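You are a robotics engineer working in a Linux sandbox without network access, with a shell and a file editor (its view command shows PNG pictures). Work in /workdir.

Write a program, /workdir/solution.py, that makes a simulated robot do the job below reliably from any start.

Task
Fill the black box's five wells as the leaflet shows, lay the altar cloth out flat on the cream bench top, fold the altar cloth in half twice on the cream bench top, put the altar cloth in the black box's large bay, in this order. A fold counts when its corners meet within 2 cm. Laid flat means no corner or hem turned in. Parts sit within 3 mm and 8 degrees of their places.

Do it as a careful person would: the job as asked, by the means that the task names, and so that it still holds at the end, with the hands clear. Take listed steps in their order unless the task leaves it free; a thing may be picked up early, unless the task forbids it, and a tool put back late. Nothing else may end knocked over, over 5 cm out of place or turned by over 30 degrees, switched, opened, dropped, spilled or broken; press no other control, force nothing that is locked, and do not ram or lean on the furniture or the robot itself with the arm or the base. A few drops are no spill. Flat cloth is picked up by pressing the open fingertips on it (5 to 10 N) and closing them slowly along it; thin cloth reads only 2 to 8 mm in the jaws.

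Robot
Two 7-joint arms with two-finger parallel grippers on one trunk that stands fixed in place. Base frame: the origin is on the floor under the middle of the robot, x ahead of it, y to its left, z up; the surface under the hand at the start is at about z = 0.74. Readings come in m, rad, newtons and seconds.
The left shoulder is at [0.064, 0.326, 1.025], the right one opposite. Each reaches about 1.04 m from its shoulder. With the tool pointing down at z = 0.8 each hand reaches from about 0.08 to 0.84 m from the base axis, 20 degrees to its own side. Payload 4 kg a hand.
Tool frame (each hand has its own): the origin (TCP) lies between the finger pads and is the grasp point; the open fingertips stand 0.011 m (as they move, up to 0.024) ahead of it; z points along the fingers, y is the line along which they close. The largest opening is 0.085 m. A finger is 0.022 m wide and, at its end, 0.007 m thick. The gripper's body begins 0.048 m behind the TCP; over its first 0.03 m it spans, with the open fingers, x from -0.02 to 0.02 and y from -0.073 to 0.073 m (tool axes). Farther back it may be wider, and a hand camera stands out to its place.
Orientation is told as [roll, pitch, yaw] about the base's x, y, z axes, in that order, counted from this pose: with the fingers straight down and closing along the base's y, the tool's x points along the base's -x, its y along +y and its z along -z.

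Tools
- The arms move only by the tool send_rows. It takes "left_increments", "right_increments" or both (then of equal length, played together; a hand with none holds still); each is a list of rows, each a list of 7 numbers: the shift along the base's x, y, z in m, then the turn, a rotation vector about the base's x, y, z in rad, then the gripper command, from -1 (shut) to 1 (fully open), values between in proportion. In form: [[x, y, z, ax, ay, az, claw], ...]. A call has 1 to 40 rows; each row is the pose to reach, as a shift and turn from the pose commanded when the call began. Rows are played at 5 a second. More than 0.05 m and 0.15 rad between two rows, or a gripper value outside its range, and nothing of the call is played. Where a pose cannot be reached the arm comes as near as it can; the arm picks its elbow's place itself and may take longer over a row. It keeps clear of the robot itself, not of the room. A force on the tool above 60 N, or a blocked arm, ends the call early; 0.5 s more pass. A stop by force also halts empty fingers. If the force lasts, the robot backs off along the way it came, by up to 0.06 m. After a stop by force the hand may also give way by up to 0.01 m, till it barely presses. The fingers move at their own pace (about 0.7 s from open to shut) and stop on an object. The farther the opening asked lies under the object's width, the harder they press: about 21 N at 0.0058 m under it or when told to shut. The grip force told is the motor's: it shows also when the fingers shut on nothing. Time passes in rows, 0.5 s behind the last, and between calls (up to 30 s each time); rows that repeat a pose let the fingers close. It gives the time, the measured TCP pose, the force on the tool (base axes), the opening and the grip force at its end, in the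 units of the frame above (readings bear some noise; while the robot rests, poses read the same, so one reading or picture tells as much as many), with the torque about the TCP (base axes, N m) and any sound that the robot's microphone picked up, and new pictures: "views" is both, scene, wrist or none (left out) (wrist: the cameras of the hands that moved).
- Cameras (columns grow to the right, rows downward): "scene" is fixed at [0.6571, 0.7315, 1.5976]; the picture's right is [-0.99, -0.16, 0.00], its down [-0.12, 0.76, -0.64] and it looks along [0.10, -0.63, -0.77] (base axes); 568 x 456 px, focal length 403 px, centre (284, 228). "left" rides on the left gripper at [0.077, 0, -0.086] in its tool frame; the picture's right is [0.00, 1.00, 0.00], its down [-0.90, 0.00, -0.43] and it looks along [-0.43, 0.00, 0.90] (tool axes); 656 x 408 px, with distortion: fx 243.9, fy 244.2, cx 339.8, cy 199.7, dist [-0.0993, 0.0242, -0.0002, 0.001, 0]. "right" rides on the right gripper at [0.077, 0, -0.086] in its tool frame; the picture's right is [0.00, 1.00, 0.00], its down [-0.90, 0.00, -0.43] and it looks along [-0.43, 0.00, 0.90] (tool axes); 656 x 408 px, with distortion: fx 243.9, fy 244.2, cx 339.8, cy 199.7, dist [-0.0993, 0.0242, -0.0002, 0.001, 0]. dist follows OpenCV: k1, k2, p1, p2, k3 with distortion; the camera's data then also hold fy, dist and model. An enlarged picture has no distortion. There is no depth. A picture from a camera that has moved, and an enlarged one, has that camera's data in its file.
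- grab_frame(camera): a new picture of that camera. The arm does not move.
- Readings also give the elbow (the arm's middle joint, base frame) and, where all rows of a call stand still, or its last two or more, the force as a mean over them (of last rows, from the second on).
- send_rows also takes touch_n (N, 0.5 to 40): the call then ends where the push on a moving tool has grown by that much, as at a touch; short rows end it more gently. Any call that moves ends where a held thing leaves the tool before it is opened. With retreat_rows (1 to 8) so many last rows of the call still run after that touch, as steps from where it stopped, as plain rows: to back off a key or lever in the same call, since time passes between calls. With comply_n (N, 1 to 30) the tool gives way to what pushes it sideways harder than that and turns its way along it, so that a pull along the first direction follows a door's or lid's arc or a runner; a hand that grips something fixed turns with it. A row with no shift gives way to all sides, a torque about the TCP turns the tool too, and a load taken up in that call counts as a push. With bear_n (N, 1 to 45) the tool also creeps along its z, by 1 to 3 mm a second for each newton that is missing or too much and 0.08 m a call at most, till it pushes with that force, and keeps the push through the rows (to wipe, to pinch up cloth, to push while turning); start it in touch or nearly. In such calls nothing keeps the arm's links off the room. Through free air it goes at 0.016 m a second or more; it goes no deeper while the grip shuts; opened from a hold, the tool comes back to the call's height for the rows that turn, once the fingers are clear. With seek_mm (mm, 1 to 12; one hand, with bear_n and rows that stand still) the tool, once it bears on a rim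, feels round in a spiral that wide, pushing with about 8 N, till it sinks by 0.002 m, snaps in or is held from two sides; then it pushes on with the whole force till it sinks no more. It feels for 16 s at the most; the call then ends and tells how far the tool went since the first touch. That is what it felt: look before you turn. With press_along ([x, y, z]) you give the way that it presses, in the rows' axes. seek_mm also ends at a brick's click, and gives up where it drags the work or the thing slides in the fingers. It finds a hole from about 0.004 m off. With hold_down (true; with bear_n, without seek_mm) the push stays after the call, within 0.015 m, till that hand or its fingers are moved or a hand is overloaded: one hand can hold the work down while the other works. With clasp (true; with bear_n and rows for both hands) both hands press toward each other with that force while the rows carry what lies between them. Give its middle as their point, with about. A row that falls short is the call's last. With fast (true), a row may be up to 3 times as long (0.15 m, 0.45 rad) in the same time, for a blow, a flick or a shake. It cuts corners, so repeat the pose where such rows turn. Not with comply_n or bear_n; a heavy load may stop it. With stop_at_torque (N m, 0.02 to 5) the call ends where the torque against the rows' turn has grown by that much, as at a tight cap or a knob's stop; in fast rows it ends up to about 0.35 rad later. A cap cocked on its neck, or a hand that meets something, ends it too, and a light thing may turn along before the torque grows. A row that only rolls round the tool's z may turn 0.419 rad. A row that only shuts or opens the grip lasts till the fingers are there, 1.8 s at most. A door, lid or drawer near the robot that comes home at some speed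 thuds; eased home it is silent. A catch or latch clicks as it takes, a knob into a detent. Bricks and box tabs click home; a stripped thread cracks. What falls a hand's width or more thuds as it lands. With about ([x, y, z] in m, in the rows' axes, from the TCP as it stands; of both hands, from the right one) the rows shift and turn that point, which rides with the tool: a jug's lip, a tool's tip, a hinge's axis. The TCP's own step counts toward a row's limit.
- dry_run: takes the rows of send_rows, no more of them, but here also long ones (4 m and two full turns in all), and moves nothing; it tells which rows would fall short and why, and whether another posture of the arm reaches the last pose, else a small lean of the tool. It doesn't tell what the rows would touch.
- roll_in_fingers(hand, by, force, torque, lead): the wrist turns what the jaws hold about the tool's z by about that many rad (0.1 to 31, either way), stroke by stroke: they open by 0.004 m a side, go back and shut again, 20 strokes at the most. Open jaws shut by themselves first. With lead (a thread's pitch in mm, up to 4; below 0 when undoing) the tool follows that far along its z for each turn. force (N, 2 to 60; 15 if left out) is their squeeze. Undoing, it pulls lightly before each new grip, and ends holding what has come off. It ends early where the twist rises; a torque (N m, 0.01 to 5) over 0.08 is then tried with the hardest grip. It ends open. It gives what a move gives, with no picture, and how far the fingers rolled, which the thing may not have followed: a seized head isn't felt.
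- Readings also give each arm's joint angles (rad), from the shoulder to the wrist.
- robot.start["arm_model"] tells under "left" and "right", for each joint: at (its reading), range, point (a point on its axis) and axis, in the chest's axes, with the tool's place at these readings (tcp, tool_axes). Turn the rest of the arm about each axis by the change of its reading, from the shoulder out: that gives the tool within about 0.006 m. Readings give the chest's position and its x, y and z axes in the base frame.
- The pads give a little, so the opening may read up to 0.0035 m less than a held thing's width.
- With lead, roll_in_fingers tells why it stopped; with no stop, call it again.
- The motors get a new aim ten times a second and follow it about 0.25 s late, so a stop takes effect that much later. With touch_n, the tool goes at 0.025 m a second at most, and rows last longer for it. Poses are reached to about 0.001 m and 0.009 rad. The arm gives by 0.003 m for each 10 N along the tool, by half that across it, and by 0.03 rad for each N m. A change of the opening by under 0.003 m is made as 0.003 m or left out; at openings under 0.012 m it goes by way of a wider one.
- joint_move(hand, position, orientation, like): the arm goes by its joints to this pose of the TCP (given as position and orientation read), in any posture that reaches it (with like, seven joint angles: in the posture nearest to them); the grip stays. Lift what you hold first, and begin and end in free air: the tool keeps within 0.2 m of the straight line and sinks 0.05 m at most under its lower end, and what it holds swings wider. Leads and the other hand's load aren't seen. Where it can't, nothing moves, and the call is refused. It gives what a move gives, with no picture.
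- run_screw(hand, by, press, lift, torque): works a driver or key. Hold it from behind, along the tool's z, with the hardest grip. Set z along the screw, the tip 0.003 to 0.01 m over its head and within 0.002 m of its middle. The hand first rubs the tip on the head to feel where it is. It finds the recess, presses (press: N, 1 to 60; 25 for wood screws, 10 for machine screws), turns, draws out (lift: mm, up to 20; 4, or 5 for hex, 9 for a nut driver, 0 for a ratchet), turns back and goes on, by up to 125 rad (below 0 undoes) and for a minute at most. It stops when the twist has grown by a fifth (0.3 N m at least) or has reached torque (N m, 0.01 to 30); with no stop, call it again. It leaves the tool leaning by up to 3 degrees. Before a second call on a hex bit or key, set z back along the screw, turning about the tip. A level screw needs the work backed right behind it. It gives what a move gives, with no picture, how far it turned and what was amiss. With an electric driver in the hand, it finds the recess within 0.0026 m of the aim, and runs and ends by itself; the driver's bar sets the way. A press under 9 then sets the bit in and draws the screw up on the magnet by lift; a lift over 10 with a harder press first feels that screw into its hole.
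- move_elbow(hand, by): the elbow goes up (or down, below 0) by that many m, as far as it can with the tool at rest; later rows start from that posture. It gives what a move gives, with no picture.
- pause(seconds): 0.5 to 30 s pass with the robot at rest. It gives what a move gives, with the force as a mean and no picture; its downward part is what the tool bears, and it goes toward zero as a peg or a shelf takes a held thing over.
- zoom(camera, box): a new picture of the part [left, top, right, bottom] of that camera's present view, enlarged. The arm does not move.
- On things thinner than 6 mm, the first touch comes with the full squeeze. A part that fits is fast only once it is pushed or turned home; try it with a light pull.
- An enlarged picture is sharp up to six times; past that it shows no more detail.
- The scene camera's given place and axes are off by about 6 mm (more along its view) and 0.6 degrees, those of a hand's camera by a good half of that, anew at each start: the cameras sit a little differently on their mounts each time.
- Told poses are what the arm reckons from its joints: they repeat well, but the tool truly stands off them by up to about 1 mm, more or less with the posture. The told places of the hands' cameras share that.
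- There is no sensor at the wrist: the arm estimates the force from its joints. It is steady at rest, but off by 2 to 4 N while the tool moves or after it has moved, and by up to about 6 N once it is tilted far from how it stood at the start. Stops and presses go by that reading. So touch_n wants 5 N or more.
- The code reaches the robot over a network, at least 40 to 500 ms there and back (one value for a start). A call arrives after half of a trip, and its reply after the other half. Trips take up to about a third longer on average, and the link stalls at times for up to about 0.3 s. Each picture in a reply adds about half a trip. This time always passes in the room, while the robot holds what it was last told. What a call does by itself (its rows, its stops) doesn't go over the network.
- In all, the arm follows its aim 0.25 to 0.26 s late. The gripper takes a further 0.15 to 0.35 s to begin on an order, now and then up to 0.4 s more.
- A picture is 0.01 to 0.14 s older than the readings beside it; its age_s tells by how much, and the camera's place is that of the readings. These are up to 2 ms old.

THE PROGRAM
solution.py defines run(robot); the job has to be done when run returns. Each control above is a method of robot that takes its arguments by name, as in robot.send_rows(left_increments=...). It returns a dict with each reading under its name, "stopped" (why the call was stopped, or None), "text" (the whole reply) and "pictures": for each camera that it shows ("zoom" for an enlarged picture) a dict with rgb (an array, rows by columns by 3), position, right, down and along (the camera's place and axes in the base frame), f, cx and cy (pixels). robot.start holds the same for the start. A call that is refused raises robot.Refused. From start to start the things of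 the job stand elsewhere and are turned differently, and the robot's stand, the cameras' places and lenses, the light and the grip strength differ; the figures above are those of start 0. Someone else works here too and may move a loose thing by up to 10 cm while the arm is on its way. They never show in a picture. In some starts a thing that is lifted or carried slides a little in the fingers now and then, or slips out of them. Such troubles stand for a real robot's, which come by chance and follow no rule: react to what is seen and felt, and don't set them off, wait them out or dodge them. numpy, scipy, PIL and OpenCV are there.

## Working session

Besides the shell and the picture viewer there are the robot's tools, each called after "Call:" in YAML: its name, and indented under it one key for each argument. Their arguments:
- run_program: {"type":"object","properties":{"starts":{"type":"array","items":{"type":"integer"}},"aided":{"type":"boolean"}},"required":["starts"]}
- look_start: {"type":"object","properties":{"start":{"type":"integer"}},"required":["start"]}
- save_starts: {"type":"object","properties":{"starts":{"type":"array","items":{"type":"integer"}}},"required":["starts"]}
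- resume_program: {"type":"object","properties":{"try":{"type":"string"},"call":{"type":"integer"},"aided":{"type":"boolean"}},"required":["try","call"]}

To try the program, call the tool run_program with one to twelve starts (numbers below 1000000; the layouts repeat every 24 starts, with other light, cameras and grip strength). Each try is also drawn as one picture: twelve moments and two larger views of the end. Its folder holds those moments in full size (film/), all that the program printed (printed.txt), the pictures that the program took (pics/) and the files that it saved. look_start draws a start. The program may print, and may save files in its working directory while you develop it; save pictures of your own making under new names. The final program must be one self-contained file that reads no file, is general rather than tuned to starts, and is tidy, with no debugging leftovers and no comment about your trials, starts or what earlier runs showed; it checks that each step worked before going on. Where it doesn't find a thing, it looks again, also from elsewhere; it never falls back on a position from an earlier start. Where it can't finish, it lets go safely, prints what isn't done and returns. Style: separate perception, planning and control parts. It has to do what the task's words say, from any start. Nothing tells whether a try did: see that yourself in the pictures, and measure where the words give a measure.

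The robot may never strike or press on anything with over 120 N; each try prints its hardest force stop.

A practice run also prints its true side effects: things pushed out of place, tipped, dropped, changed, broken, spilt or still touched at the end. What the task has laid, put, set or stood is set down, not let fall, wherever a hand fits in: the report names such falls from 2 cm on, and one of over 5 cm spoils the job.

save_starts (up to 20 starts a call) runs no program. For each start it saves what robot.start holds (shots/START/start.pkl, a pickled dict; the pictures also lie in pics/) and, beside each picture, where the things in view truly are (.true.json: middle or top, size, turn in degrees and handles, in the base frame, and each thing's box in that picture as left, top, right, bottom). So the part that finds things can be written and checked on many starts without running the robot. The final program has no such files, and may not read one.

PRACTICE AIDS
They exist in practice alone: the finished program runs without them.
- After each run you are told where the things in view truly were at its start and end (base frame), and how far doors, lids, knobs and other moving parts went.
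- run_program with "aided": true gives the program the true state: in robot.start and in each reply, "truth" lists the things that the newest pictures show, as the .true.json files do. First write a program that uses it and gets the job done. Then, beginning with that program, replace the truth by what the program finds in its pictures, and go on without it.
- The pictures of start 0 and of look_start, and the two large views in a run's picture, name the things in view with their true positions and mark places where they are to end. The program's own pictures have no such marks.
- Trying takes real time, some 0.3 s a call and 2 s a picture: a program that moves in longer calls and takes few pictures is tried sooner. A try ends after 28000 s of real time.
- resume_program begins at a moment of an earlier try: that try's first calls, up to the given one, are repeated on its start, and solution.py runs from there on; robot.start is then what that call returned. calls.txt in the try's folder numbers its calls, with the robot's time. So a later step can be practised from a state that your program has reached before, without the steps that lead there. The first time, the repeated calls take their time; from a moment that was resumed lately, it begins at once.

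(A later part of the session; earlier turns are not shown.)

```bash
cd /workdir && sed -n 284,322p src/f2_plan_cloth.py; cat src/h_wells.py
```

```text
                if (self.side_by_side({hand: pinch.pose() for hand, pinch in pinches.items()})
                        and all(turns_freely(hand, pinches[hand], hold.pinches[hand]) for hand in hands)
                        and hold.poses(hold.line, 0.86, 0.0, 0.6, TIGHT) and self.lay(hold, stretch.sweep)):
                    return stretch, corners, pinches
        return None

    def by_edge(self, outline, attempt):
        """The most promising stretch between neighbouring corners. Later attempts draw lots between close ones,
        so that none repeats for ever."""
        corners = outline.triangle() or [corner for corner in outline.corners()
                                         if corner.merit > 0.4 and outline.share > MOSTLY_OPEN]
        lots = np.random.default_rng(attempt)
        pairs = [(first, second) for first, second in zip(corners, corners[1:] + corners[:1])
                 if 0.24 < span(first.point, second.point) < CLOTH_SIDE + 0.015]
        pairs.sort(key=lambda pair: -pair[0].merit - pair[1].merit - 0.1 * attempt * lots.random()
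                   - 0.2 * np.sin(self.bench.yaw - bearing(pair[1].point - pair[0].point)))
        return next(filter(None, (self.stretch(BY_EDGE, *pair) for pair in pairs)), None)

    def by_diagonal(self, outline):
        """The stretch between the ends of a cloth that lies so long that these must be opposite corners.
        The triangle is to point at the robot, for then it opens away from it."""
        ends = sorted(outline.tips(outline.farthest), key=lambda end: self.bench.local(end.point)[1])
        return self.stretch(BY_DIAGONAL, *ends) if span(ends[0].point, ends[1].point) > 0.368 else None

    def choose_one(self, outline, attempt):
        """The hold on a corner, or failing that on any clear place, with the goal and route that lay the cloth out."""
        lots = np.random.default_rng(attempt)
        corners = sorted(outline.corners(), key=lambda corner: -corner.merit - 0.1 * attempt * lots.random())
        inside = [Corner(outline.middle + share * (point - outline.middle), bearing(outline.middle - point), 0.0)
                  for share in (0.3, 0.7) for point in outline.points[::30]]
        for corner in corners + inside:
            for hand in sorted(HANDS, key=lambda hand: span(corner.point, SHOULDER[hand])):
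                for pinch in self.corner_pinches(hand, corner)[:1]:
                    hold = Hold({hand: pinch}, Frame(pinch.point, corner.inward))
                    plan = self.lay(hold, HANG)
                    if plan:
                        return hold, *plan
        return None



# ======================================================================================
# Control: filling the wells
# ======================================================================================

class Wells:
    """Finds the box and the parts and seats these, with the hand that is nearer to the box."""

    def __init__(self, arms, eyes, bench):
        self.arms, self.eyes, self.bench = arms, eyes, bench
        self.hand, self.box, self.overview = "right", None, None
        self.poses, self.seated = {}, set()

    # ---- looking

    def lookouts(self):
        """Pictures of the bench top from one place after another, the box's surroundings first."""
        lefts = (-0.3, 0.0, -0.55, 0.3, 0.55)
        if self.box:
            lefts = self.bench.local(self.box.origin)[1] + np.array([0.0, 0.2, -0.25, 0.45])
        for ahead, left in itertools.product((0.17, 0.08), lefts):
            target = self.bench.point(ahead, left, BENCH_Z)
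            hand = self.hand if self.box else nearer_hand(target)
            facings = (self.bench.yaw, bearing(target - SHOULDER[hand]))
            pose = viewpoint(hand, target, 0.4, facings, ahead=0.2)
            if pose:
                self.hand = hand
                self.arms.travel(hand, *pose, OVER_PARTS, FULL_OPEN)
                self.overview = self.eyes.look(hand, rebalance=True)
                yield self.overview

    def prepare(self):
        """Find the box, calibrate the camera on its stars and note where the parts are."""
        for view in self.lookouts():
            found = find_box(view)
            if found and self.calibrate(view, *found):
                self.note(self.eyes.view(self.hand, view.picture))
                return
        raise Failed("the box was not found")

    def calibrate(self, view, box, stars):
        sightings = [(view.picture, stars)]
        for swing in (1.2, -1.2):
            facings = [self.bench.yaw + swing * share for share in (1, 0.8, 0.6, 0.4, 0)]
            pose = viewpoint(self.hand, box.origin, 0.24, facings, ahead=0.1)
            if pose:
                self.arms.travel(self.hand, *pose, OVER_PARTS)
                view = self.eyes.look(self.hand)
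                sightings += [(view.picture, found[1]) for found in [find_box(view)] if found]
        mount, misfit = fit_mount(sightings, box)
        log("calib", len(sightings), mount, misfit)  # DEV
        if len(sightings) < 3 or misfit > 0.0005:
            return False
        self.eyes.mount[self.hand] = mount
        return self.note_box(self.eyes.view(self.hand, view.picture))

    def note_box(self, view):
        found = find_box(view)
        if found:
            self.box and span(self.box.origin, found[0].origin) > 0.002 and log("BOX MOVED", self.box, found[0])  # DEV
            self.box = found[0]
        return bool(found)

    def find_box_again(self):
        """A new picture that shows the box."""
        for view in self.lookouts():
            if self.note_box(view):
                return view
        raise Failed("the box was not found")

    def sightings(self, view, part, near, allowed=0.0012):
        """The likely poses of the part on the bench's front half, the best first."""
        allowed += 0.7 * view.pixel_size(at_height(near, BENCH_Z + 0.04))
        return [pose for pose in find_part(view, part, near, self.box)
                if pose.misfit < allowed and -0.01 < self.bench.local(pose.along(0.03))[0] < 0.4
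                and not any(span(pose.foot, well_of(self.box, other)) < 0.012 for other in self.seated)]

    def note(self, view):
        """Note where the picture shows the parts that are still to be seated."""
        middle = view.on_level(view.centre, BENCH_Z)
        for part in set(PARTS) - self.seated:
            for pose in self.sightings(view, part, middle)[:1]:
                self.poses[part] = pose
        log("noted", {p.name[:4]: (q.foot[:2].round(3).tolist(), q.upright, round(q.misfit, 4)) for p, q in self.poses.items()})  # DEV

    def obstacles(self, but=None):
        poses = {**self.poses, **{part: Pose(well_of(self.box, part), np.eye(3)) for part in self.seated}}
        return obstacle_points(self.box, {part: pose for part, pose in poses.items() if part != but})

    def leads(self, part):
        if part in self.poses:
            yield self.poses.pop(part)
        for view in self.lookouts():
            self.note_box(view)
            self.note(view)
            self.poses.pop(part, None)
            yield from self.sightings(view, part, view.on_level(view.centre, BENCH_Z))[:3]

    def locate(self, part):
        """The part's pose, as seen from close by just now."""
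        for lead in self.leads(part):
            for _ in range(3):
                pose = self.inspect_standing(part, lead) if lead.upright else self.inspect_fallen(part, lead)
                log("inspect", part.name, lead.foot, lead.upright, "->", pose and (pose.foot.round(4).tolist(), pose.axes[:, 2].round(2).tolist(), round(pose.misfit, 5)), tell(self.arms, part))  # DEV
                if pose and pose.upright == lead.upright and span(pose.along(0.03), lead.along(0.03)) < 0.012:
                    return pose
                lead = pose or self.second_guess(part, lead)
                if not lead:
                    break
        raise Failed(f"the {part.name} was not found")

    def second_guess(self, part, lead):
        """Where else the part may be, by a new picture: at the same place the other way up, or elsewhere."""
        view = self.eyes.look(self.hand)
        self.note_box(view)
        poses = [pose for pose in self.sightings(view, part, lead.foot, allowed=0.004)
                 if pose.upright != lead.upright and span(pose.along(0.03), lead.along(0.03)) < 0.05]
        poses += [pose for pose in self.sightings(view, part, lead.foot) if span(pose.foot, lead.foot) > 0.012]
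        return min(poses, key=lambda pose: pose.misfit - 0.001 * (pose.upright != lead.upright), default=None)

    def inspect_standing(self, part, lead):
        grasp = plan_standing_grasp(self.hand, self.box, part, lead, self.obstacles(part))
        if not grasp:
            return None
        hover = at_height(grasp.at, lead.foot[2] + 0.122) - 0.012 * unit(at_height(grasp.axes[:, 0], 0))
        self.arms.travel(self.hand, hover, grasp.axes, max(hover[2], OVER_PARTS - 0.01), 0.06)
        view = self.eyes.close_up(self.hand, lead.along(part.height), 0.035)
        poses = find_part(view, part, lead.foot, self.box, fallen=False)
        return poses[0] if poses and poses[0].misfit < 0.0007 else None

    def inspect_fallen(self, part, lead):
        middle, views = lead.along(part.height / 2), []
        outward = bearing(middle - SHOULDER[self.hand])
        above = viewpoint(self.hand, middle, 0.24, (outward,), ahead=0.1)
        for shift in (0.09, -0.09, 0.0) if above else ():
            at = above[0] + shift * heading(outward + PI / 2)
            if spare_reach(self.hand, at, above[1]) > 0:
                self.arms.travel(self.hand, at, above[1], OVER_PARTS, FULL_OPEN)
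                views.insert(0, self.eyes.close_up(self.hand, middle, 0.06))
        pose = find_fallen(views, part, middle, self.box)
        return pose if pose and abs(pose.axes[2, 2]) < 0.8 else None

    # ---- handling

    def holds(self, part):
        return self.arms.opening(self.hand) > part.width - 0.008

    def take(self, part, pose, grasp):
        """Shut the fingers on the part. Returns its pose in the tool's frame, or None with the hand back up."""
        arms, hand = self.arms, self.hand
        top = max(pose.along(part.height)[2], pose.foot[2] + part.width / 2, BOX_TOP)
        above = at_height(grasp.at, top + 0.027)
        arms.travel(hand, above, grasp.axes, max(above[2], min(arms.place(hand)[2], OVER_PARTS - 0.015)), grasp.opening)
        arms.go(hand, Step(grasp.at, grasp.axes), touch_n=8)
        log("take", arms.place(hand) - grasp.at, "room", grasp.room)  # DEV
        if np.linalg.norm(arms.place(hand) - grasp.at) < 0.007:
            arms.go(hand, Step(opening=0.0))
            log("grip", arms.opening(hand))  # DEV
            if abs(arms.opening(hand) - (grasp.opening - JAW_PLAY)) < 0.007:
                held = pose.held_at(arms.place(hand), arms.axes(hand))
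                held.foot[1] -= held.along(part.height / 2)[1]
                return held
        self.let_go(grasp.opening)
        return None

    def let_go(self, opening, back=0.0):
        arms, hand = self.arms, self.hand
        clear = arms.place(hand) - back * unit(at_height(arms.axes(hand)[:, 0], 0) + 1e-6) + 0.3 * back * UP
        arms.go(hand, Step(opening=opening), Step(), Step(), Step(clear), Step(at_height(clear, OVER_PARTS)))

    def put_on_bench(self, part, held, upright):
        """Stand the held part on a free spot, or lay it there so that it can be stood up."""
        arms, hand = self.arms, self.hand
        opening = min(FULL_OPEN, arms.opening(hand) + JAW_PLAY + 0.004)
        grid = self.bench.grid(np.arange(0.09, 0.25, 0.03), np.arange(-0.6, 0.6, 0.03), BENCH_Z).reshape(-1, 3)
        spots = [spot for spot in grid if is_bare(self.overview, spot)]
        goal = plan_set_down(hand, self.box, part, held, held.carried_to(arms.place(hand), arms.axes(hand)),
                             upright, spots, self.obstacles(part))
        if not goal:
            raise Failed(f"there is no free spot for the {part.name}")
        at, axes = goal
        log("put on bench", upright, at, axes[:, 2])  # DEV
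        arms.travel(hand, at + SLIDE_ROOM * UP, axes, OVER_PARTS + SLIDE_ROOM)
        if self.holds(part):
            arms.go(hand, Step(at - 0.015 * UP, axes), touch_n=7)
            log("touch", arms.place(hand) - at, arms.reading["right_joint angles"], tell(arms, part))  # DEV
            self.poses[part] = held.carried_to(at_height(arms.place(hand), at[2]), arms.axes(hand))
        self.let_go(opening, back=0.05 if axes[2, 2] > -0.6 else 0.0)
        arms.reset_posture(hand, *rest_pose(hand))

    def stand_up(self, part, pose):
        grasp = plan_lying_grasp(self.hand, part, pose, self.obstacles(part))
        if not grasp:
            raise Failed(f"the {part.name} lies out of reach")
        held = self.take(part, pose, grasp)
        if held:
            self.put_on_bench(part, held, upright=grasp.raises)

    def carry(self, part, held, axes, spot, rise=0.0, then=()):
        """Bring the held part's foot over the spot, high enough to go on over the spots `then`."""
        arms, hand = self.arms, self.hand
        route = [arms.place(hand) + arms.axes(hand) @ held.foot, spot, *then]
        at = at_height(spot, carry_lift(route, self.obstacles(part)) + rise) - axes @ held.foot
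        arms.travel(hand, at, axes, at[2])
        self.holds(part) or log("LOST", arms.place(hand))  # DEV
        return self.holds(part)

    def lower(self, held, axes, spot, rim):
        """Lower the held part until it touches, and tell how far above the spot its foot then is."""
        arms, hand = self.arms, self.hand
        home = spot - axes @ held.foot
        over = home + UP * (rim - spot[2] + SLIDE_ROOM)
        if arms.go(hand, Step(at_height(home, arms.place(hand)[2]), axes), Step(over)):
            arms.settle(hand, over, axes)
            arms.go(hand, Step(home - 0.006 * UP, axes), touch_n=7)
        return arms.place(hand)[2] - home[2]

    def seat(self, part, held):
        """Carry the held part to its well and lower it in. True if it has gone to the bottom."""
        arms, hand = self.arms, self.hand
        lean = np.arccos(-arms.axes(hand)[2, 2])

        def seating_axes():
            return tool(seating_facing(hand, self.box, part, lean) or self.box.yaw + PI / 2, lean)

        for attempt in range(3):
            near_end = -np.sign(seating_axes()[:, 0] @ heading(self.box.yaw + PI / 2))
            for inward, rise in ((0.0, 0.0), (0.06, 0.08), (0.13, 0.15)):
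                before = self.box.point(WELL_ROW, part.well + 0.04 * near_end, 0)
                if not self.carry(part, held, seating_axes(), self.box.point(WELL_ROW - inward, 0.09 * near_end, 0),
                                  rise, [before]):
                    return False
                if self.note_box(self.eyes.look(hand)):
                    break
            axes = seating_axes()
            if attempt:
                floor, before = self.box.point(0.04, 0, EMBLEM_Z), self.box.point(0.08, part.well, 0)
                self.carry(part, held, axes, floor)
                held.foot = held.foot - axes.T @ UP * self.lower(held, axes, floor, EMBLEM_Z)
                log("gauged", held.foot, tell(arms, part))  # DEV
                self.carry(part, held, axes, before, 0.02)
            short = self.lower(held, axes, well_of(self.box, part), BOX_TOP)
            log("insert", attempt, short, arms.force(hand), tell(arms, part))  # DEV
            if attempt and 0.006 < short < 0.024 and self.holds(part):
                level = arms.place(hand)[2]
                arms.go(hand, Step(rows=2), bear_n=9, seek_mm=4, press_along=[0, 0, -1])
                short += arms.place(hand)[2] - level
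                log("seek", short, tell(arms, part))  # DEV
            if not self.holds(part):
                return False
            if -0.005 < short < 0.006:
                self.let_go(part.width + JAW_PLAY)
                return True
        self.put_on_bench(part, held, upright=True)
        return False

    def is_seated(self, part):
        view = self.eyes.look(self.hand)
        self.note_box(view)
        return shows_in_well(view, self.box, part)

    def place(self, part):
        for _ in range(8):
            pose = self.locate(part)
            if not pose.upright:
                self.stand_up(part, pose)
                continue
            grasp = plan_standing_grasp(self.hand, self.box, part, pose, self.obstacles(part))
            held = grasp and self.take(part, pose, grasp)
            if held and self.seat(part, held) and self.is_seated(part):
                self.seated.add(part)
                log("SEATED", part.name, well_of(self.box, part), tell(self.arms, part))  # DEV
                return
        raise Failed(f"the {part.name} would not go into its well")

    def check(self, view):
        """Note which parts the picture shows in their wells."""
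        self.seated = {part for part in PARTS if shows_in_well(view, self.box, part)}
        log("check", [p.name for p in self.seated])  # DEV

    def fill(self):
        self.prepare()
        for _ in range(3):
            for part in PARTS:
                if part not in self.seated:
                    self.place(part)
            self.check(self.find_box_again())
            if len(self.seated) == len(PARTS):
                return
        raise Failed("the parts do not stay in their wells")
```

```bash
cd /workdir && cut -c1-260 runs/100_start10/log.txt | tail -32; echo; cut -c1-260 runs/100_start8/log.txt | sed -n '/survey/,$p' | head -70
```

```text
[245.1] flap [('left', 0.0028, ([ 2.2, -1.1,  0.5]))]
[245.1]  open 0.51 top 0.755 (836 17 5) (523 5 14) (515 8 3) (829 14 1) 313 321 9 14 306 314
[248.1] lifted True open 0.32 top 0.891 (836 17 5) (674 9 145) (660 11 148) (829 14 1) 214 227 9 14 212 224
[248.1] [([-0.3,  0.3, -0.7])]
[250.9] laid True open 0.27 top 0.778 (835 16 6) (813 18 27) (792 14 38) (828 14 1) 30 54 9 24 30 52
[250.9] [([ 0. , -0.2, -0.8])]
[260.1] left open 0.27 top 0.764 (836 16 2) (823 9 2) (823 11 8) (828 14 1) 15 15 8 6 7 9
[264.6] survey open 0.27 top 0.764 (836 16 2) (823 9 2) (823 11 8) (828 14 1) 15 15 8 6 7 9
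[264.6] neat? [0.1591, 0.1533, 0.1624, 0.1551] 0.0053 gaps [0.005, 0.005] [[0.8296, 0.0096], [0.8239, 0.1687], [0.6707, 0.1679], [0.6745, 0.0055]]
[264.6] beyond [0.0046]
[267.8] carry stow None [[0.29, 0.0104], [0.2842, 0.1694], [0.131, 0.1685], [0.1349, 0.0061]]
[267.8] wipe {'left': ([0.747, 0.087], [0.607, 0.088])}
[282.2] wiped open 0.27 top 0.761 (500 76 1) (506 91 0) (507 91 6) (505 83 -5) 16 17 10 6 9 14
[283.4] stop stopped in row 3 (left hand): the held thing left the tool; the commanded pose is now the measured one []
[283.4] by way of rest True
[294.4] survey open 0.27 top 0.759 (499 79 -12) (506 93 -11) (503 93 -2) (504 85 -15) 16 18 8 9 9 15
[294.4] fit [0.6055, 0.0869, -0.0436] [0.0012, 0.0036, 0.0048]
[294.4] carry stow ['right'] [[-0.046, 0.0914], [0.0654, -0.0223], [0.1781, 0.0816], [0.0658, 0.199]]
[305.4] flap [('right', 0.0053, ([1.8, 1.3, 4.7]))]
[305.4]  open 0.28 top 0.769 (499 79 29) (502 94 29) (504 94 29) (504 86 24) 15 16 10 2 10 9
[311.1] lifted True open 0.1 top 1.009 (785 -277 269) (776 -266 267) (777 -265 267) (783 -273 264) 14 15 7 1 10 10
[311.1] [([-1.3,  2.2, -1.4])]
[311.1] BOX MOVED Frame(origin=([ 0.74285576, -0.30927522,  0.745     ]), yaw=(-1.5298435609639234)) Frame(origin=([ 0.74349279, -0.31136034,  0.745     ]), yaw=(-2.4296941359533326))
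[311.1] box seen Frame(origin=([ 0.74349279, -0.31136034,  0.745     ]), yaw=(-2.4296941359533326))
[317.1] laid True open 0.24 top 0.801 (679 -317 61) (682 -304 59) (683 -304 58) (680 -312 55) 13 14 8 1 9 9
[317.1] [([1.6, 2.6, 1.1])]
[325.1] left open 0.26 top 0.778 (641 -310 22) (646 -301 15) (648 -301 17) (641 -310 12) 12 12 10 3 11 12
[327.1] survey open 0.26 top 0.778 (641 -310 22) (646 -301 15) (648 -301 17) (641 -310 12) 12 12 10 3 11 12
[327.1] neat? [0.1669, 0.1613, 0.1669, 0.1598] 0.0113 gaps [0.0157, 0.0154] [[0.6319, -0.3096], [0.7455, -0.4318], [0.8636, -0.322], [0.749, -0.2008]]
[327.1] check ['rose salt jar']
[330.7] end open 0.26 top 0.778 (641 -310 22) (646 -301 15) (648 -301 17) (641 -310 12) 12 12 10 3 11 12
[330.7] cpu 8.8355 real 726.1087

[170.1] survey open 0.33 top 0.812 (578 473 2) (596 325 1) (648 278 1) (799 430 1) 149 207 225 70 229 214
[170.1] flat? False 0.33 dep 0.086 (754 451 m0.6) (578 473 m0.1) (595 326 m1.0) (648 278 m1.0) (799 354 m0.7) (797 429 m0.8)
[170.1] wipe {'left': ([0.667, 0.299], [0.652, 0.116])}
[183.0] wiped open 0.67 top 0.786 (584 489 1) (522 337 1) (648 90 1) (849 323 1) 164 404 313 277 327 308
[188.0] survey open 0.68 top 0.786 (584 489 1) (522 337 1) (646 92 1) (849 324 1) 164 402 312 275 327 308
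[188.0] flat? False 0.64 dep 0.117 (584 486 m1.0) (523 335 m0.8) (646 93 m1.0) (846 322 m0.9)
[188.0] wipe {'right': ([0.551, 0.341], [0.531, -0.096]), 'left': ([0.596, 0.461], [0.531, 0.185])}
[202.7] wiped open 0.72 top 0.774 (518 179 1) (544 -110 1) (794 -53 1) (721 247 1) 290 361 214 256 398 309
[207.1] survey open 0.74 top 0.776 (512 177 1) (538 -107 1) (793 -54 1) (721 247 1) 285 364 220 260 399 309
[207.1] flat? False 0.72 dep 0.289 (720 245 m0.9) (536 -105 m0.7) (791 -53 m0.9)
[207.1] spread 0.375 {'right': ([0.544, -0.071], 1.34, (0.35)), 'left': ([0.702, 0.215], -2.12, (0.35))}
[236.2] eased [0.0032, 0.0027]
[239.6] stretched 0.3723 [([-2.2, -1.2,  1.3]), ([ 1.9,  4.5, -0.9])] [0.0027, 0.0032]
[239.6]  open 0.43 top 0.857 (509 130 1) (534 -117 76) (729 9 1) (730 264 117) 259 251 283 244 430 280
[242.6] hang open 0.22 top 1.009 (435 96 94) (499 -90 233) (488 107 64) (493 341 266) 241 62 305 260 432 309
[246.4] laid open 0.42 top 0.765 (586 108 2) (770 -85 1) (586 105 1) (761 339 18) 267 3 290 264 424 293
[249.0] released open 0.43 top 0.772 (588 107 2) (786 -67 1) (588 104 1) (792 320 12) 264 3 295 262 387 297
[253.1] survey open 0.43 top 0.772 (588 107 2) (786 -67 1) (588 104 1) (792 320 12) 264 3 295 262 387 297
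[253.1] flat? False 0.43 dep 0.098 (798 322 m0.7) (588 105 m0.5) (761 -87 m0.8)
[253.1] spread 0.245 {'left': ([0.623, 0.106], 0.03, (0.35)), 'right': ([0.758, -0.052], 1.63, (0.6))}
[268.8] eased [0.0036, 0.0036]
[272.2] stretched 0.2067 [([-0.4, -1. ,  0.9]), ([-2.5,  4.6, -1.3])] [0.0036, 0.0036]
[272.2]  open 0.27 top 0.862 (597 90 102) (749 -77 81) (591 110 92) (765 259 16) 227 23 253 245 343 241
[276.0] hang open 0.15 top 1.084 (833 136 304) (848 -93 291) (843 155 300) (896 108 67) 230 22 247 248 305 244
[280.2] laid open 0.36 top 0.778 (513 136 14) (522 -100 1) (520 156 9) (801 141 10) 237 22 288 256 369 281
[283.5] released open 0.41 top 0.781 (512 152 14) (526 -104 1) (514 155 6) (802 142 10) 257 9 290 259 370 288
[286.1] survey open 0.41 top 0.781 (512 152 14) (526 -104 1) (514 155 6) (802 142 10) 257 9 290 259 370 288
[286.1] flat? False 0.39 dep 0.129 (511 153 m1.0) (508 -101 m0.0) (805 139 m0.6)
[286.1] spread 0.245 {'left': ([0.539, 0.132], -0.7, (0.35)), 'right': ([0.535, -0.079], 0.68, (0.35))}
[304.3] eased [0.0044, 0.0032]
[307.4] stretched 0.2107 [([-1.4, -2.4,  0.3]), ([-1.6,  5.8,  0.1])] [0.0044, 0.0032]
[307.4]  open 0.29 top 0.878 (517 153 119) (536 -100 94) (518 156 106) (753 155 19) 255 13 256 257 343 251
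[310.9] hang open 0.19 top 1.091 (830 153 319) (863 -99 308) (837 156 308) (910 107 92) 254 13 245 256 302 233
[315.1] laid open 0.34 top 0.789 (518 155 30) (540 -97 3) (519 158 16) (767 153 3) 254 14 250 256 338 248
[317.3] released open 0.41 top 0.783 (510 161 16) (515 -105 1) (513 157 5) (767 154 2) 266 12 257 262 361 254
[319.9] survey open 0.41 top 0.783 (510 161 16) (515 -105 1) (513 157 5) (767 154 2) 266 12 257 262 361 254
[319.9] flat? False 0.39 dep 0.127 (766 152 m1.0) (509 163 m0.9) (516 -114 m0.9)
[339.0] eased [0.0032]
[346.6] hang open 0.17 top 1.194 (602 353 208) (717 305 80) (601 346 179) (646 310 412) 179 30 213 158 340 240
[352.2] laid open 0.4 top 0.789 (593 104 1) (774 170 1) (558 129 1) (649 -101 1) 193 43 213 220 298 247
[354.4] released open 0.42 top 0.789 (593 104 1) (774 170 1) (558 129 1) (643 -97 1) 193 43 207 220 297 241
[358.8] survey open 0.42 top 0.788 (593 104 1) (774 170 1) (558 129 1) (643 -97 1) 193 43 207 220 297 241
[358.8] flat? False 0.42 dep 0.112 (801 183 m0.7) (759 210 m0.5) (559 128 m1.0) (642 -123 m0.6)
[378.2] eased [0.002]
[384.7] hang open 0.11 top 1.187 (691 337 26) (603 356 149) (650 328 446) (615 344 172) 152 422 165 302 29 277
[390.1] laid open 0.49 top 0.778 (709 316 5) (592 144 9) (637 -88 22) (626 142 2) 208 411 193 237 35 231
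[392.5] released open 0.5 top 0.778 (709 316 5) (592 144 9) (637 -93 10) (626 143 3) 208 415 192 241 35 236
[396.8] survey open 0.5 top 0.778 (709 316 5) (592 144 9) (637 -93 10) (626 143 3) 208 415 192 241 35 236
[396.8] flat? False 0.48 dep 0.089 (710 316 m0.3) (639 -97 m0.4)
[396.8] spread 0.375 {'right': ([0.642, -0.062], 1.5, (0.35)), 'left': ([0.713, 0.281], -1.5, (0.35))}
[412.6] eased [0.0032, 0.004]
[416.0] stretched 0.3743 [([-0.9,  0.7,  0.3]), ([0.7, 4.9, 1.6])] [0.0036, 0.0032]
[416.0]  open 0.25 top 0.873 (737 313 101) (632 130 1) (634 -104 95) (628 123 8) 233 430 238 252 11 243
[419.2] hang open 0.17 top 1.03 (511 330 256) (488 160 112) (491 -99 254) (490 115 60) 224 429 292 295 69 289
[423.1] laid open 0.49 top 0.781 (782 331 14) (624 156 2) (764 -99 6) (569 118 8) 236 430 301 291 67 292
[425.8] released open 0.54 top 0.783 (784 339 7) (623 156 2) (767 -98 1) (569 118 8) 244 437 308 292 66 293
[430.7] survey open 0.54 top 0.783 (784 339 7) (623 156 2) (767 -98 1) (569 118 8) 244 437 308 292 66 293
[430.7] flat? False 0.53 dep 0.140 (786 340 m0.9) (569 118 m0.4) (770 -96 m0.7)
[430.7] spread 0.245 {'left': ([0.604, 0.119], 0.03, (0.35)), 'right': ([0.762, -0.062], 1.25, (0.35))}
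[450.3] eased [0.0027, 0.0032]
[454.7] stretched 0.2437 [([ 0.6, -0.7,  0.7]), ([-1.8,  4.2,  0.7])] [0.0024, 0.0032]
[454.7]  open 0.43 top 0.857 (713 317 1) (611 128 71) (753 -90 88) (580 118 117) 226 418 266 261 56 272
[458.5] hang open 0.15 top 1.075 (878 147 34) (867 105 198) (845 -107 293) (837 165 325) 170 364 294 233 144 274
[462.7] laid open 0.57 top 0.778 (805 188 1) (674 116 9) (513 -105 1) (526 167 30) 150 414 281 274 158 274
[465.3] released open 0.62 top 0.779 (805 188 1) (674 115 9) (513 -111 8) (502 180 11) 150 418 303 277 184 291
[467.9] survey open 0.62 top 0.779 (805 188 1) (674 115 9) (513 -111 8) (502 180 11) 150 418 303 277 184 291
[467.9] flat? False 0.60 dep 0.116 (801 187 m0.9) (501 181 m0.9) (513 -113 m0.6)
[467.9] spread 0.375 {'right': ([0.532, -0.083], 1.0, (0.35)), 'left': ([0.779, 0.16], 0.81, (0.35))}
```

```bash
cd /workdir && ls runs/100_start8/pics | grep png | sed -n '1,200p' | tr '\n' ' '; grep -n "def find_box" -B62 -A50 src/e_kit.py | sed -n 1,150p
```

```text
000_left.png 000_right.png 000_scene.png 006_right.png 009_right.png 012_right.png 014_zoom.png 021_right.png 028_right.png 030_zoom.png 037_right.png 044_right.png 059_right.png 062_zoom.png 068_right.png 076_right.png 078_zoom.png 084_right.png 091_right.png 094_zoom.png 100_right.png 107_right.png 109_right.png 113_right.png 115_right.png 116_zoom.png 125_right.png 126_zoom.png 134_right.png 135_zoom.png 150_right.png 151_zoom.png 165_right.png 166_zoom.png 180_right.png 181_zoom.png 193_right.png 194_zoom.png 205_right.png 206_zoom.png 220_right.png 221_zoom.png 234_right.png 235_zoom.png 31-        facing = np.abs(wrap(inward - yaw)) < 0.3
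32-        depth = points @ heading(yaw)
33-        counts, bins = np.histogram(depth[facing], np.arange(0.25, 0.9, 0.004))
34-        fits = facing & (np.abs(depth - bins[np.argmax(counts[1:] + counts[:-1]) + 1]) < 0.005)
35-        if fits.sum() > best.sum():
36-            best, rough = fits, yaw
37-    if best.sum() < 150:
38-        return None
39-    local = Frame(np.zeros(3), rough).local(points[best])
40-    slope, depth = np.polyfit(local[:, 1], local[:, 0], 1)
41-    return Frame(depth * heading(rough - slope), rough - slope)
42-
43-
44-# The box in the frame of the emblem on the bay's floor; the first axis heads for the wells.
45-BOX_TOP, WELL_FLOOR, EMBLEM_Z = 0.774, 0.752, 0.745
46-BOX_HALF, BOX_END, BAY_HALF, WELL_ROW = 0.107, 0.159, 0.102, 0.131
47-STAR_RING, STAR_PHASE = 0.0505, -0.008
48-
49-
50-def stars_of(box):
51-    angles = STAR_PHASE + np.arange(7) * 2 * PI / 7
52-    return np.array([box.point(STAR_RING * np.cos(a), STAR_RING * np.sin(a), EMBLEM_Z) for a in angles])
53-
54-
55-def box_clearance(box, points):
56-    """How far these points lie outside the box's outline."""
57-    local = box.local(points) - [(BOX_END - BOX_HALF) / 2, 0]
58-    beyond = np.abs(local) - [(BOX_END + BOX_HALF) / 2, BOX_HALF]
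59-    return np.linalg.norm(np.maximum(beyond, 0), axis=-1) + np.minimum(beyond.max(-1), 0)
60-
61-
62-def star_pixels(view):
63-    """The middles of the small gold spots that lie on a dark ground."""
64-    rgb = cv2.GaussianBlur(view.rgb.astype(np.float32), (0, 0), 0.6) / view.white.astype(np.float32)
65-    light, warmth, pixels = rgb @ np.float32([0.7, 0.3, 0]), rgb[..., 0] - rgb[..., 2], []
66-    raised = cv2.morphologyEx(light, cv2.MORPH_TOPHAT, disc(7))
67-    for piece in blobs((raised > 0.07) & (warmth > 0.0), 3):
68-        low, high = piece.min(0) - 4, piece.max(0) + 5
69-        if not (view.inside(low, 0) and view.inside(high, 0)):
70-            continue
71-        window = light[low[1]:high[1], low[0]:high[0]]
72-        own = np.zeros(window.shape, np.uint8)
73-        own[tuple((piece - low).T[::-1])] = 1
74-        near = cv2.dilate(own, disc(1)) > 0
75-        ground = window[(cv2.dilate(own, disc(3)) > 0) & ~near]
76-        if np.percentile(ground, 85) < min(0.5, 0.75 * window[near].max()):
77-            weight = np.clip(window[near] - np.median(ground) - 0.02, 0, None)
78-            extent = np.ptp(view.on_level(piece, EMBLEM_Z), axis=0).max()
79-            if 0.003 < extent < 0.017:
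80-                pixels.append(weight @ np.argwhere(near)[:, ::-1] / weight.sum() + low)
81-    return np.reshape(pixels, (-1, 2))
82-
83-
84-def outline_fit(view, box):
85-    """How much more of the bench shows just outside the box's outline than just inside it."""
86-    points = box.grid(np.arange(-0.14, 0.2, 0.01), np.arange(-0.14, 0.145, 0.01), BOX_TOP - 0.015)
87-    pixels, clearance = view.project(points), box_clearance(box, points)
88-    pale, shown = view.sample(view.mask("bench").astype(np.float32), pixels), view.inside(pixels)
89-    outer, inner = pale[shown & (clearance > 0.008) & (clearance < 0.03)], pale[shown & (clearance < -0.008)]
90-    return outer.mean() - 5 * inner.mean() if len(outer) > 20 and len(inner) > 100 else -1.0
91-
92-
93:def find_box(view):
94-    """The box's frame and the pixels of the stars that gave it, by number; or None."""
95-    pixels = star_pixels(view)
96-    if len(pixels) < 5:
97-        return None
98-    seen = view.on_level(pixels, EMBLEM_Z)
99-
100-    def gaps(frame):
101-        return np.linalg.norm(stars_of(frame)[:, None] - seen, axis=-1)
102-
103-    rings = []
104-    for one, other in itertools.permutations(seen, 2):
105-        for angle in np.array([1, 2, 3]) * PI / 7:
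106-            if abs(span(one, other) / (2 * STAR_RING * np.sin(angle)) - 1) < 0.06:
107-                centre = (one + other) / 2 + STAR_RING * np.cos(angle) * np.cross(UP, unit(other - one))
108-                rings.append(Frame(centre, bearing(one - centre) - STAR_PHASE))
109-    rings.sort(key=lambda frame: np.minimum(gaps(frame).min(1), 0.005).sum())
110-    for ring in rings[:1]:
111-        box = max((Frame(ring.origin, wrap(ring.yaw + k * 2 * PI / 7)) for k in range(7)),
112-                  key=lambda frame: outline_fit(view, frame))
113-        numbers = np.flatnonzero(gaps(box).min(1) < 0.004)
114-        if len(numbers) >= 5 and outline_fit(view, box) > 0.2:
115-            matches = gaps(box).argmin(1)[numbers]
116-            fit = least_squares(
117-                lambda x: (stars_of(Frame(at_height(x, EMBLEM_Z), x[2]))[numbers] - seen[matches]).ravel(),
118-                [*box.origin[:2], box.yaw], loss="soft_l1", f_scale=0.0005)
119-            return Frame(at_height(fit.x, EMBLEM_Z), fit.x[2]), dict(zip(numbers, pixels[matches]))
120-    return None
121-
122-
123-def fit_mount(sightings, box):
124-    """The camera's true seat on the hand, from sightings (picture, stars) of the box at rest.
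125-    Returns it with the misfit in metres."""
126-    def misfits(x):
127-        stars, parts = stars_of(Frame(at_height(x[6:], EMBLEM_Z), x[8])), []
128-        for picture, seen in sightings:
129-            view = View(picture, x[:6])
130-            parts.append((view.project(stars[list(seen)]) - list(seen.values())).ravel() * view.pixel_size(stars[0]))
131-        return np.r_[np.concatenate(parts), 0.0005 * x[:3] / 0.004, 0.0005 * x[3:6] / 0.006]
132-
133-    fit = least_squares(misfits, np.r_[np.zeros(6), box.origin[:2], box.yaw], x_scale=0.001)
134-    return fit.x[:6], float(np.sqrt(np.mean(fit.fun[:-6] ** 2)))
135-
136-
137-def well_of(box, part, z=WELL_FLOOR):
138-    return box.point(WELL_ROW, part.well, z)
139-
140-
141-def ground_at(box, point):
142-    """The height of what a part would rest on there."""
143-    if box_clearance(box, point) > 0:
```

```bash
cd /workdir && cat dev/z.py dev/grid.py dev/k.py dev/b.sh dev/strip.sh; cat src/c_control.py src/g_eyes.py
```

```text
import sys,glob,os,cv2,numpy as np
# z.py cols width RUN:first:count ...   zooms of cloth (index from the first purple one)
cols=int(sys.argv[1]); W=int(sys.argv[2]); ims=[]
for spec in sys.argv[3:]:
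    run,a,n=spec.split(':'); L=[]
    for f in sorted(glob.glob(f'/workdir/runs/{run}/pics/*_zoom.png')):
        im=cv2.imread(f); h=cv2.cvtColor(im,cv2.COLOR_BGR2HSV)
        if ((h[...,0]>120)&(h[...,0]<152)&(h[...,1]>70)).mean()>0.06: L.append((f,im))
    a=int(a); L=L[a:] 
    for f,im in L[:int(n)]:
        k=W/im.shape[1]; im=cv2.resize(im,(W,int(im.shape[0]*k)),interpolation=cv2.INTER_AREA)
        cv2.putText(im,run.split('start')[-1]+' '+os.path.basename(f)[:3],(3,14),0,0.5,(0,0,255),1); ims.append(im)
H=max(i.shape[0] for i in ims); out=np.zeros(((len(ims)+cols-1)//cols*H,cols*W,3),np.uint8)
for k,i in enumerate(ims): out[k//cols*H:k//cols*H+i.shape[0],k%cols*W:k%cols*W+W]=i
cv2.imwrite('/workdir/tmp/a.png',out); print(len(ims),out.shape)
import sys,cv2,glob,numpy as np,os
# grid.py cols width pattern...   (patterns relative to runs/)
cols=int(sys.argv[1]); W=int(sys.argv[2]); fs=[]
for p in sys.argv[3:]: fs+=sorted(glob.glob('/workdir/runs/'+p+'.png'))
ims=[]
for f in fs:
    im=cv2.imread(f); k=W/im.shape[1]; im=cv2.resize(im,(W,int(im.shape[0]*k)),interpolation=cv2.INTER_AREA if k<1 else cv2.INTER_CUBIC)
    cv2.putText(im,f.split('/')[3].split('start')[-1]+' '+os.path.basename(f)[:-4],(3,14),0,0.45,(0,0,255),1); ims.append(im)
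H=max(i.shape[0] for i in ims); out=np.zeros(((len(ims)+cols-1)//cols*H,cols*W,3),np.uint8)
for k,i in enumerate(ims): out[k//cols*H:k//cols*H+i.shape[0],k%cols*W:k%cols*W+W]=i
cv2.imwrite('/workdir/tmp/a.png',out); print(len(fs),out.shape)
import sys,glob,re,numpy as np
# per run: layer offsets after each fold, in the cloth's own axes
for d in sorted(glob.glob(f'/workdir/runs/{sys.argv[1]}_start*'),key=lambda d:int(d.split('start')[-1])):
    out=[]
    try: L=open(d+'/log.txt').read().split('\n')
    except: continue
    for l in L:
        if '] left open' in l:
            c=np.array([list(map(int,m.split())) for m in re.findall(r'\(([-\d ]+)\)',l)]); g=list(map(int,l.split(')')[-1].split()))
            if sorted(g)[2]>200: out.append('H(%d %d)'%tuple(sorted(g)[:2]))
            else:
                o=np.argsort(c[:,2],kind='stable'); out.append('Q%d'%max(g)+'['+' '.join('%d:%+d,%+d'%(k,*(c[k]-c[o[0]])[:2]) for k in range(4) if k!=o[0])+']')
        if 'AGAIN' in l: out.append('AGAIN')
    n=sum('flat?' in l for l in L); w=sum('] wipe {' in l for l in L)
    print('%3s'%d.split('start')[-1],'f%d w%d'%(n,w),*out,open(d+'/printed.txt').read().strip()[-40:].replace('\n',' '))
#!/bin/bash
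cd /workdir; cat src/a_head.py src/d_view.py src/e_kit.py $(ls src/e2_*.py 2>/dev/null) src/b_reach.py src/f_plan_kit.py $(ls src/f2_*.py 2>/dev/null) src/c_control.py src/g_eyes.py src/h_wells.py src/i_cloth.py src/j_run.py src/z_dev.py dev/$1.py > solution.py; python3 -c "import ast;ast.parse(open('solution.py').read())"
#!/bin/bash
# builds the final, self-contained program
cd /workdir; cat src/a_head.py src/d_view.py src/e_kit.py src/e2_cloth.py src/b_reach.py src/f_plan_kit.py src/f2_plan_cloth.py src/c_control.py src/g_eyes.py src/h_wells.py src/i_cloth.py src/j_run.py | grep -v '# DEV$' > solution.py
python3 - <<'E'
import re,ast
s=open('solution.py').read()
s=re.sub(r'\n{4,}','\n\n\n',s)
s=re.sub(r'([^\n])\n\n(# ={20,}\n# [A-Z])',r'\1\n\n\n\2',s)
open('solution.py','w').write(s); ast.parse(s)
E
python3 -m pyflakes solution.py 2>/dev/null; grep -n "log(\|show(\|DEBUG\|truth" solution.py; wc solution.py


# ======================================================================================
# Control: the arms
# ======================================================================================


@dataclass
class Step:
    """A waypoint of one hand. What is None stays as it is."""
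    at: object = None
    axes: object = None
    opening: object = None
    rows: int = 1


class Arms:
    """Moves the hands through absolute poses and keeps the latest readings."""

    def __init__(self, robot):
        self.robot = robot
        self.reading = robot.start
        self.asked = {hand: FULL_OPEN if self.opening(hand) > 0.08 else 0.0 if self.opening(hand) < 0.01
                      else self.opening(hand) for hand in HANDS}

    def place(self, hand):
        return np.array(self.reading[hand + "_position"], float)

    def axes(self, hand):
        return Rotation.from_euler("xyz", self.reading[hand + "_orientation"]).as_matrix() @ TOOL_DOWN

    def opening(self, hand):
        return self.reading[hand + "_opening"]

    def force(self, hand):
        return np.array(self.reading[hand + "_contact_force"], float)

    def poses(self, paths, speed=0.048, spin=0.14):
        """One pose for each row and hand. The hands pass their waypoints together, and each
        wrist turns the way that stays clear of its last joint's end."""
        now, poses = {}, {hand: [] for hand in paths}
        for hand in paths:
            swing, facing = swing_and_facing(self.axes(hand))
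            now[hand] = np.r_[self.place(hand), swing, free_facing(hand, self.place(hand), self.axes(hand), facing),
                              self.asked[hand]]
        for steps in itertools.zip_longest(*paths.values(), fillvalue=Step()):
            goal, count = {}, 1
            for hand, step in zip(paths, steps):
                new = now[hand].copy()
                if step.at is not None:
                    new[:3] = step.at
                if step.axes is not None:
                    new[3:6], facing = swing_and_facing(step.axes)
                    new[6] = free_facing(hand, new[:3], step.axes, facing)
                if step.opening is not None:
                    new[7] = step.opening
                change = new - now[hand]
                angle = np.linalg.norm(change[3:6] + UP * change[6]) * (1 + 0.4 * np.linalg.norm(new[3:6]))
                count = max(count, step.rows, int(np.ceil(np.linalg.norm(change[:3]) / speed - 1e-6)),
                            int(np.ceil(angle / spin - 1e-6)))
                goal[hand] = new
            for hand in paths:
                for state in np.linspace(now[hand], goal[hand], count + 1)[1:]:
                    poses[hand].append((state[:3], turn(state[3:6]) @ tool(state[6]), state[7]))
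            now = goal
        return poses

    @staticmethod
    def _rows(poses, place, axes):
        return [[*map(float, at - place), *map(float, Rotation.from_matrix(to @ axes.T).as_rotvec()),
                 float(np.clip(2 * opening / FULL_OPEN - 1, -1, 1))] for at, to, opening in poses]

    def move(self, paths, speed=0.048, spin=0.14, **options):
        """Play the waypoints {hand: [Step]}. True if nothing stopped the call or fell short."""
        poses = self.poses(paths, speed, spin)
        base = {hand: (self.place(hand), self.axes(hand)) for hand in paths}
        total = len(next(iter(poses.values())))
        for first in range(0, total, 40):
            part = {hand: poses[hand][first:first + 40] for hand in paths}
            rows = {hand + "_increments": self._rows(part[hand], *base[hand]) for hand in paths}
            self.reading = self.robot.send_rows(**rows, **options)
            if self.reading["stopped"] or "out of reach" in self.reading["text"]:
                "changed by as much" in (self.reading["stopped"] or "") or log("stop", self.reading["stopped"], [l for l in self.reading["text"].split("\n") if "reach" in l])  # DEV
                return False
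            for hand in paths:
                base[hand], self.asked[hand] = part[hand][-1][:2], part[hand][-1][2]
        return True

    def could(self, paths):
        """Whether the robot reckons that it could play these waypoints, with its arms clear of each other."""
        poses = self.poses(paths)
        rows = {hand + "_increments": self._rows(poses[hand][:40], self.place(hand), self.axes(hand)) for hand in paths}
        return "fall short" not in self.robot.dry_run(**rows)["text"]

    def go(self, hand, *steps, **options):
        return self.move({hand: list(steps)}, **options)

    def travel(self, hand, at, axes, height, opening=None):
        """Go to the pose by way of this height, or higher where either end lies higher."""
        here, steps = self.place(hand), []
        if here[2] < height - 0.005:
            steps.append(Step(at_height(here, height)))
        steps.append(Step(at_height(at, max(at[2], height)), axes, opening))
        if at[2] < height:
            steps.append(Step(at))
        return self.go(hand, *steps)

    def settle(self, hand, at, axes):
        """Take out what is left between the measured pose and the wanted one."""
        for _ in range(2):
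            slant = np.linalg.norm(Rotation.from_matrix(axes @ self.axes(hand).T).as_rotvec())
            if np.linalg.norm(self.place(hand) - at) > 0.0004 or slant > 0.006:
                self.go(hand, Step(at, axes))

    def reset_posture(self, hand, at, axes):
        """Go by the joints into the elbow-up posture with the wrist mid-range."""
        angles = Rotation.from_matrix(axes @ TOOL_DOWN).as_euler("xyz")
        self.reading = self.robot.joint_move(hand=hand, position=list(map(float, at)),
                                             orientation=list(map(float, angles)), like=easy_posture(hand, at))

    def wait(self, seconds):
        self.reading = self.robot.pause(seconds=seconds)


class Eyes:
    """Takes pictures with the hands' cameras and keeps what is known about these."""

    def __init__(self, robot, arms):
        self.robot, self.arms = robot, arms
        self.mount = {hand: np.zeros(6) for hand in HANDS}
        self.lens = {hand: robot.start["pictures"][hand] for hand in HANDS}
        self.white = {hand: bench_colour(self.lens[hand]["rgb"]) for hand in HANDS}
        self.seat = {}
        for hand in HANDS:
            view, axes = View(self.lens[hand]), arms.axes(hand)
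            self.seat[hand] = axes.T @ (view.origin - arms.place(hand)), axes.T @ view.axes

    def view(self, hand, picture):
        return View(picture, self.mount[hand], self.white[hand])

    def expected(self, hand):
        """The camera as it stands now, without a new picture."""
        shift, axes = (self.arms.axes(hand) @ part for part in self.seat[hand])
        return self.view(hand, {**self.lens[hand], "position": self.arms.place(hand) + shift,
                                "right": axes[:, 0], "down": axes[:, 1], "along": axes[:, 2]})

    def look(self, hand, rebalance=False):
        """A new picture. With `rebalance` the bench top in it sets the camera's white."""
        picture = self.robot.grab_frame(camera=hand)["pictures"][hand]
        if rebalance:
            self.white[hand] = bench_colour(picture["rgb"])
        return self.view(hand, picture)

    def close_up(self, hand, points, margin):
        """An enlarged picture that holds these points with a margin in metres round them."""
        camera = self.expected(hand)
        points = np.reshape(points, (-1, 3))
        pixels, margin = camera.project(points), margin / camera.pixel_size(points.mean(0))
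        low, high = pixels.min(0) - margin, pixels.max(0) + margin
        half = min(max(np.max((high - low) / camera.size), 1 / 6), 1) * camera.size / 2
        middle = np.clip((low + high) / 2, half, camera.size - half)
        box = [int(v) for v in (*(middle - half), *(middle + half))]
        return self.view(hand, self.robot.zoom(camera=hand, box=box)["pictures"]["zoom"])
```

```bash
cd /workdir && python3 dev/z.py 3 520 100_start8:0:6
```

```text
6 (652, 1560, 3)
```

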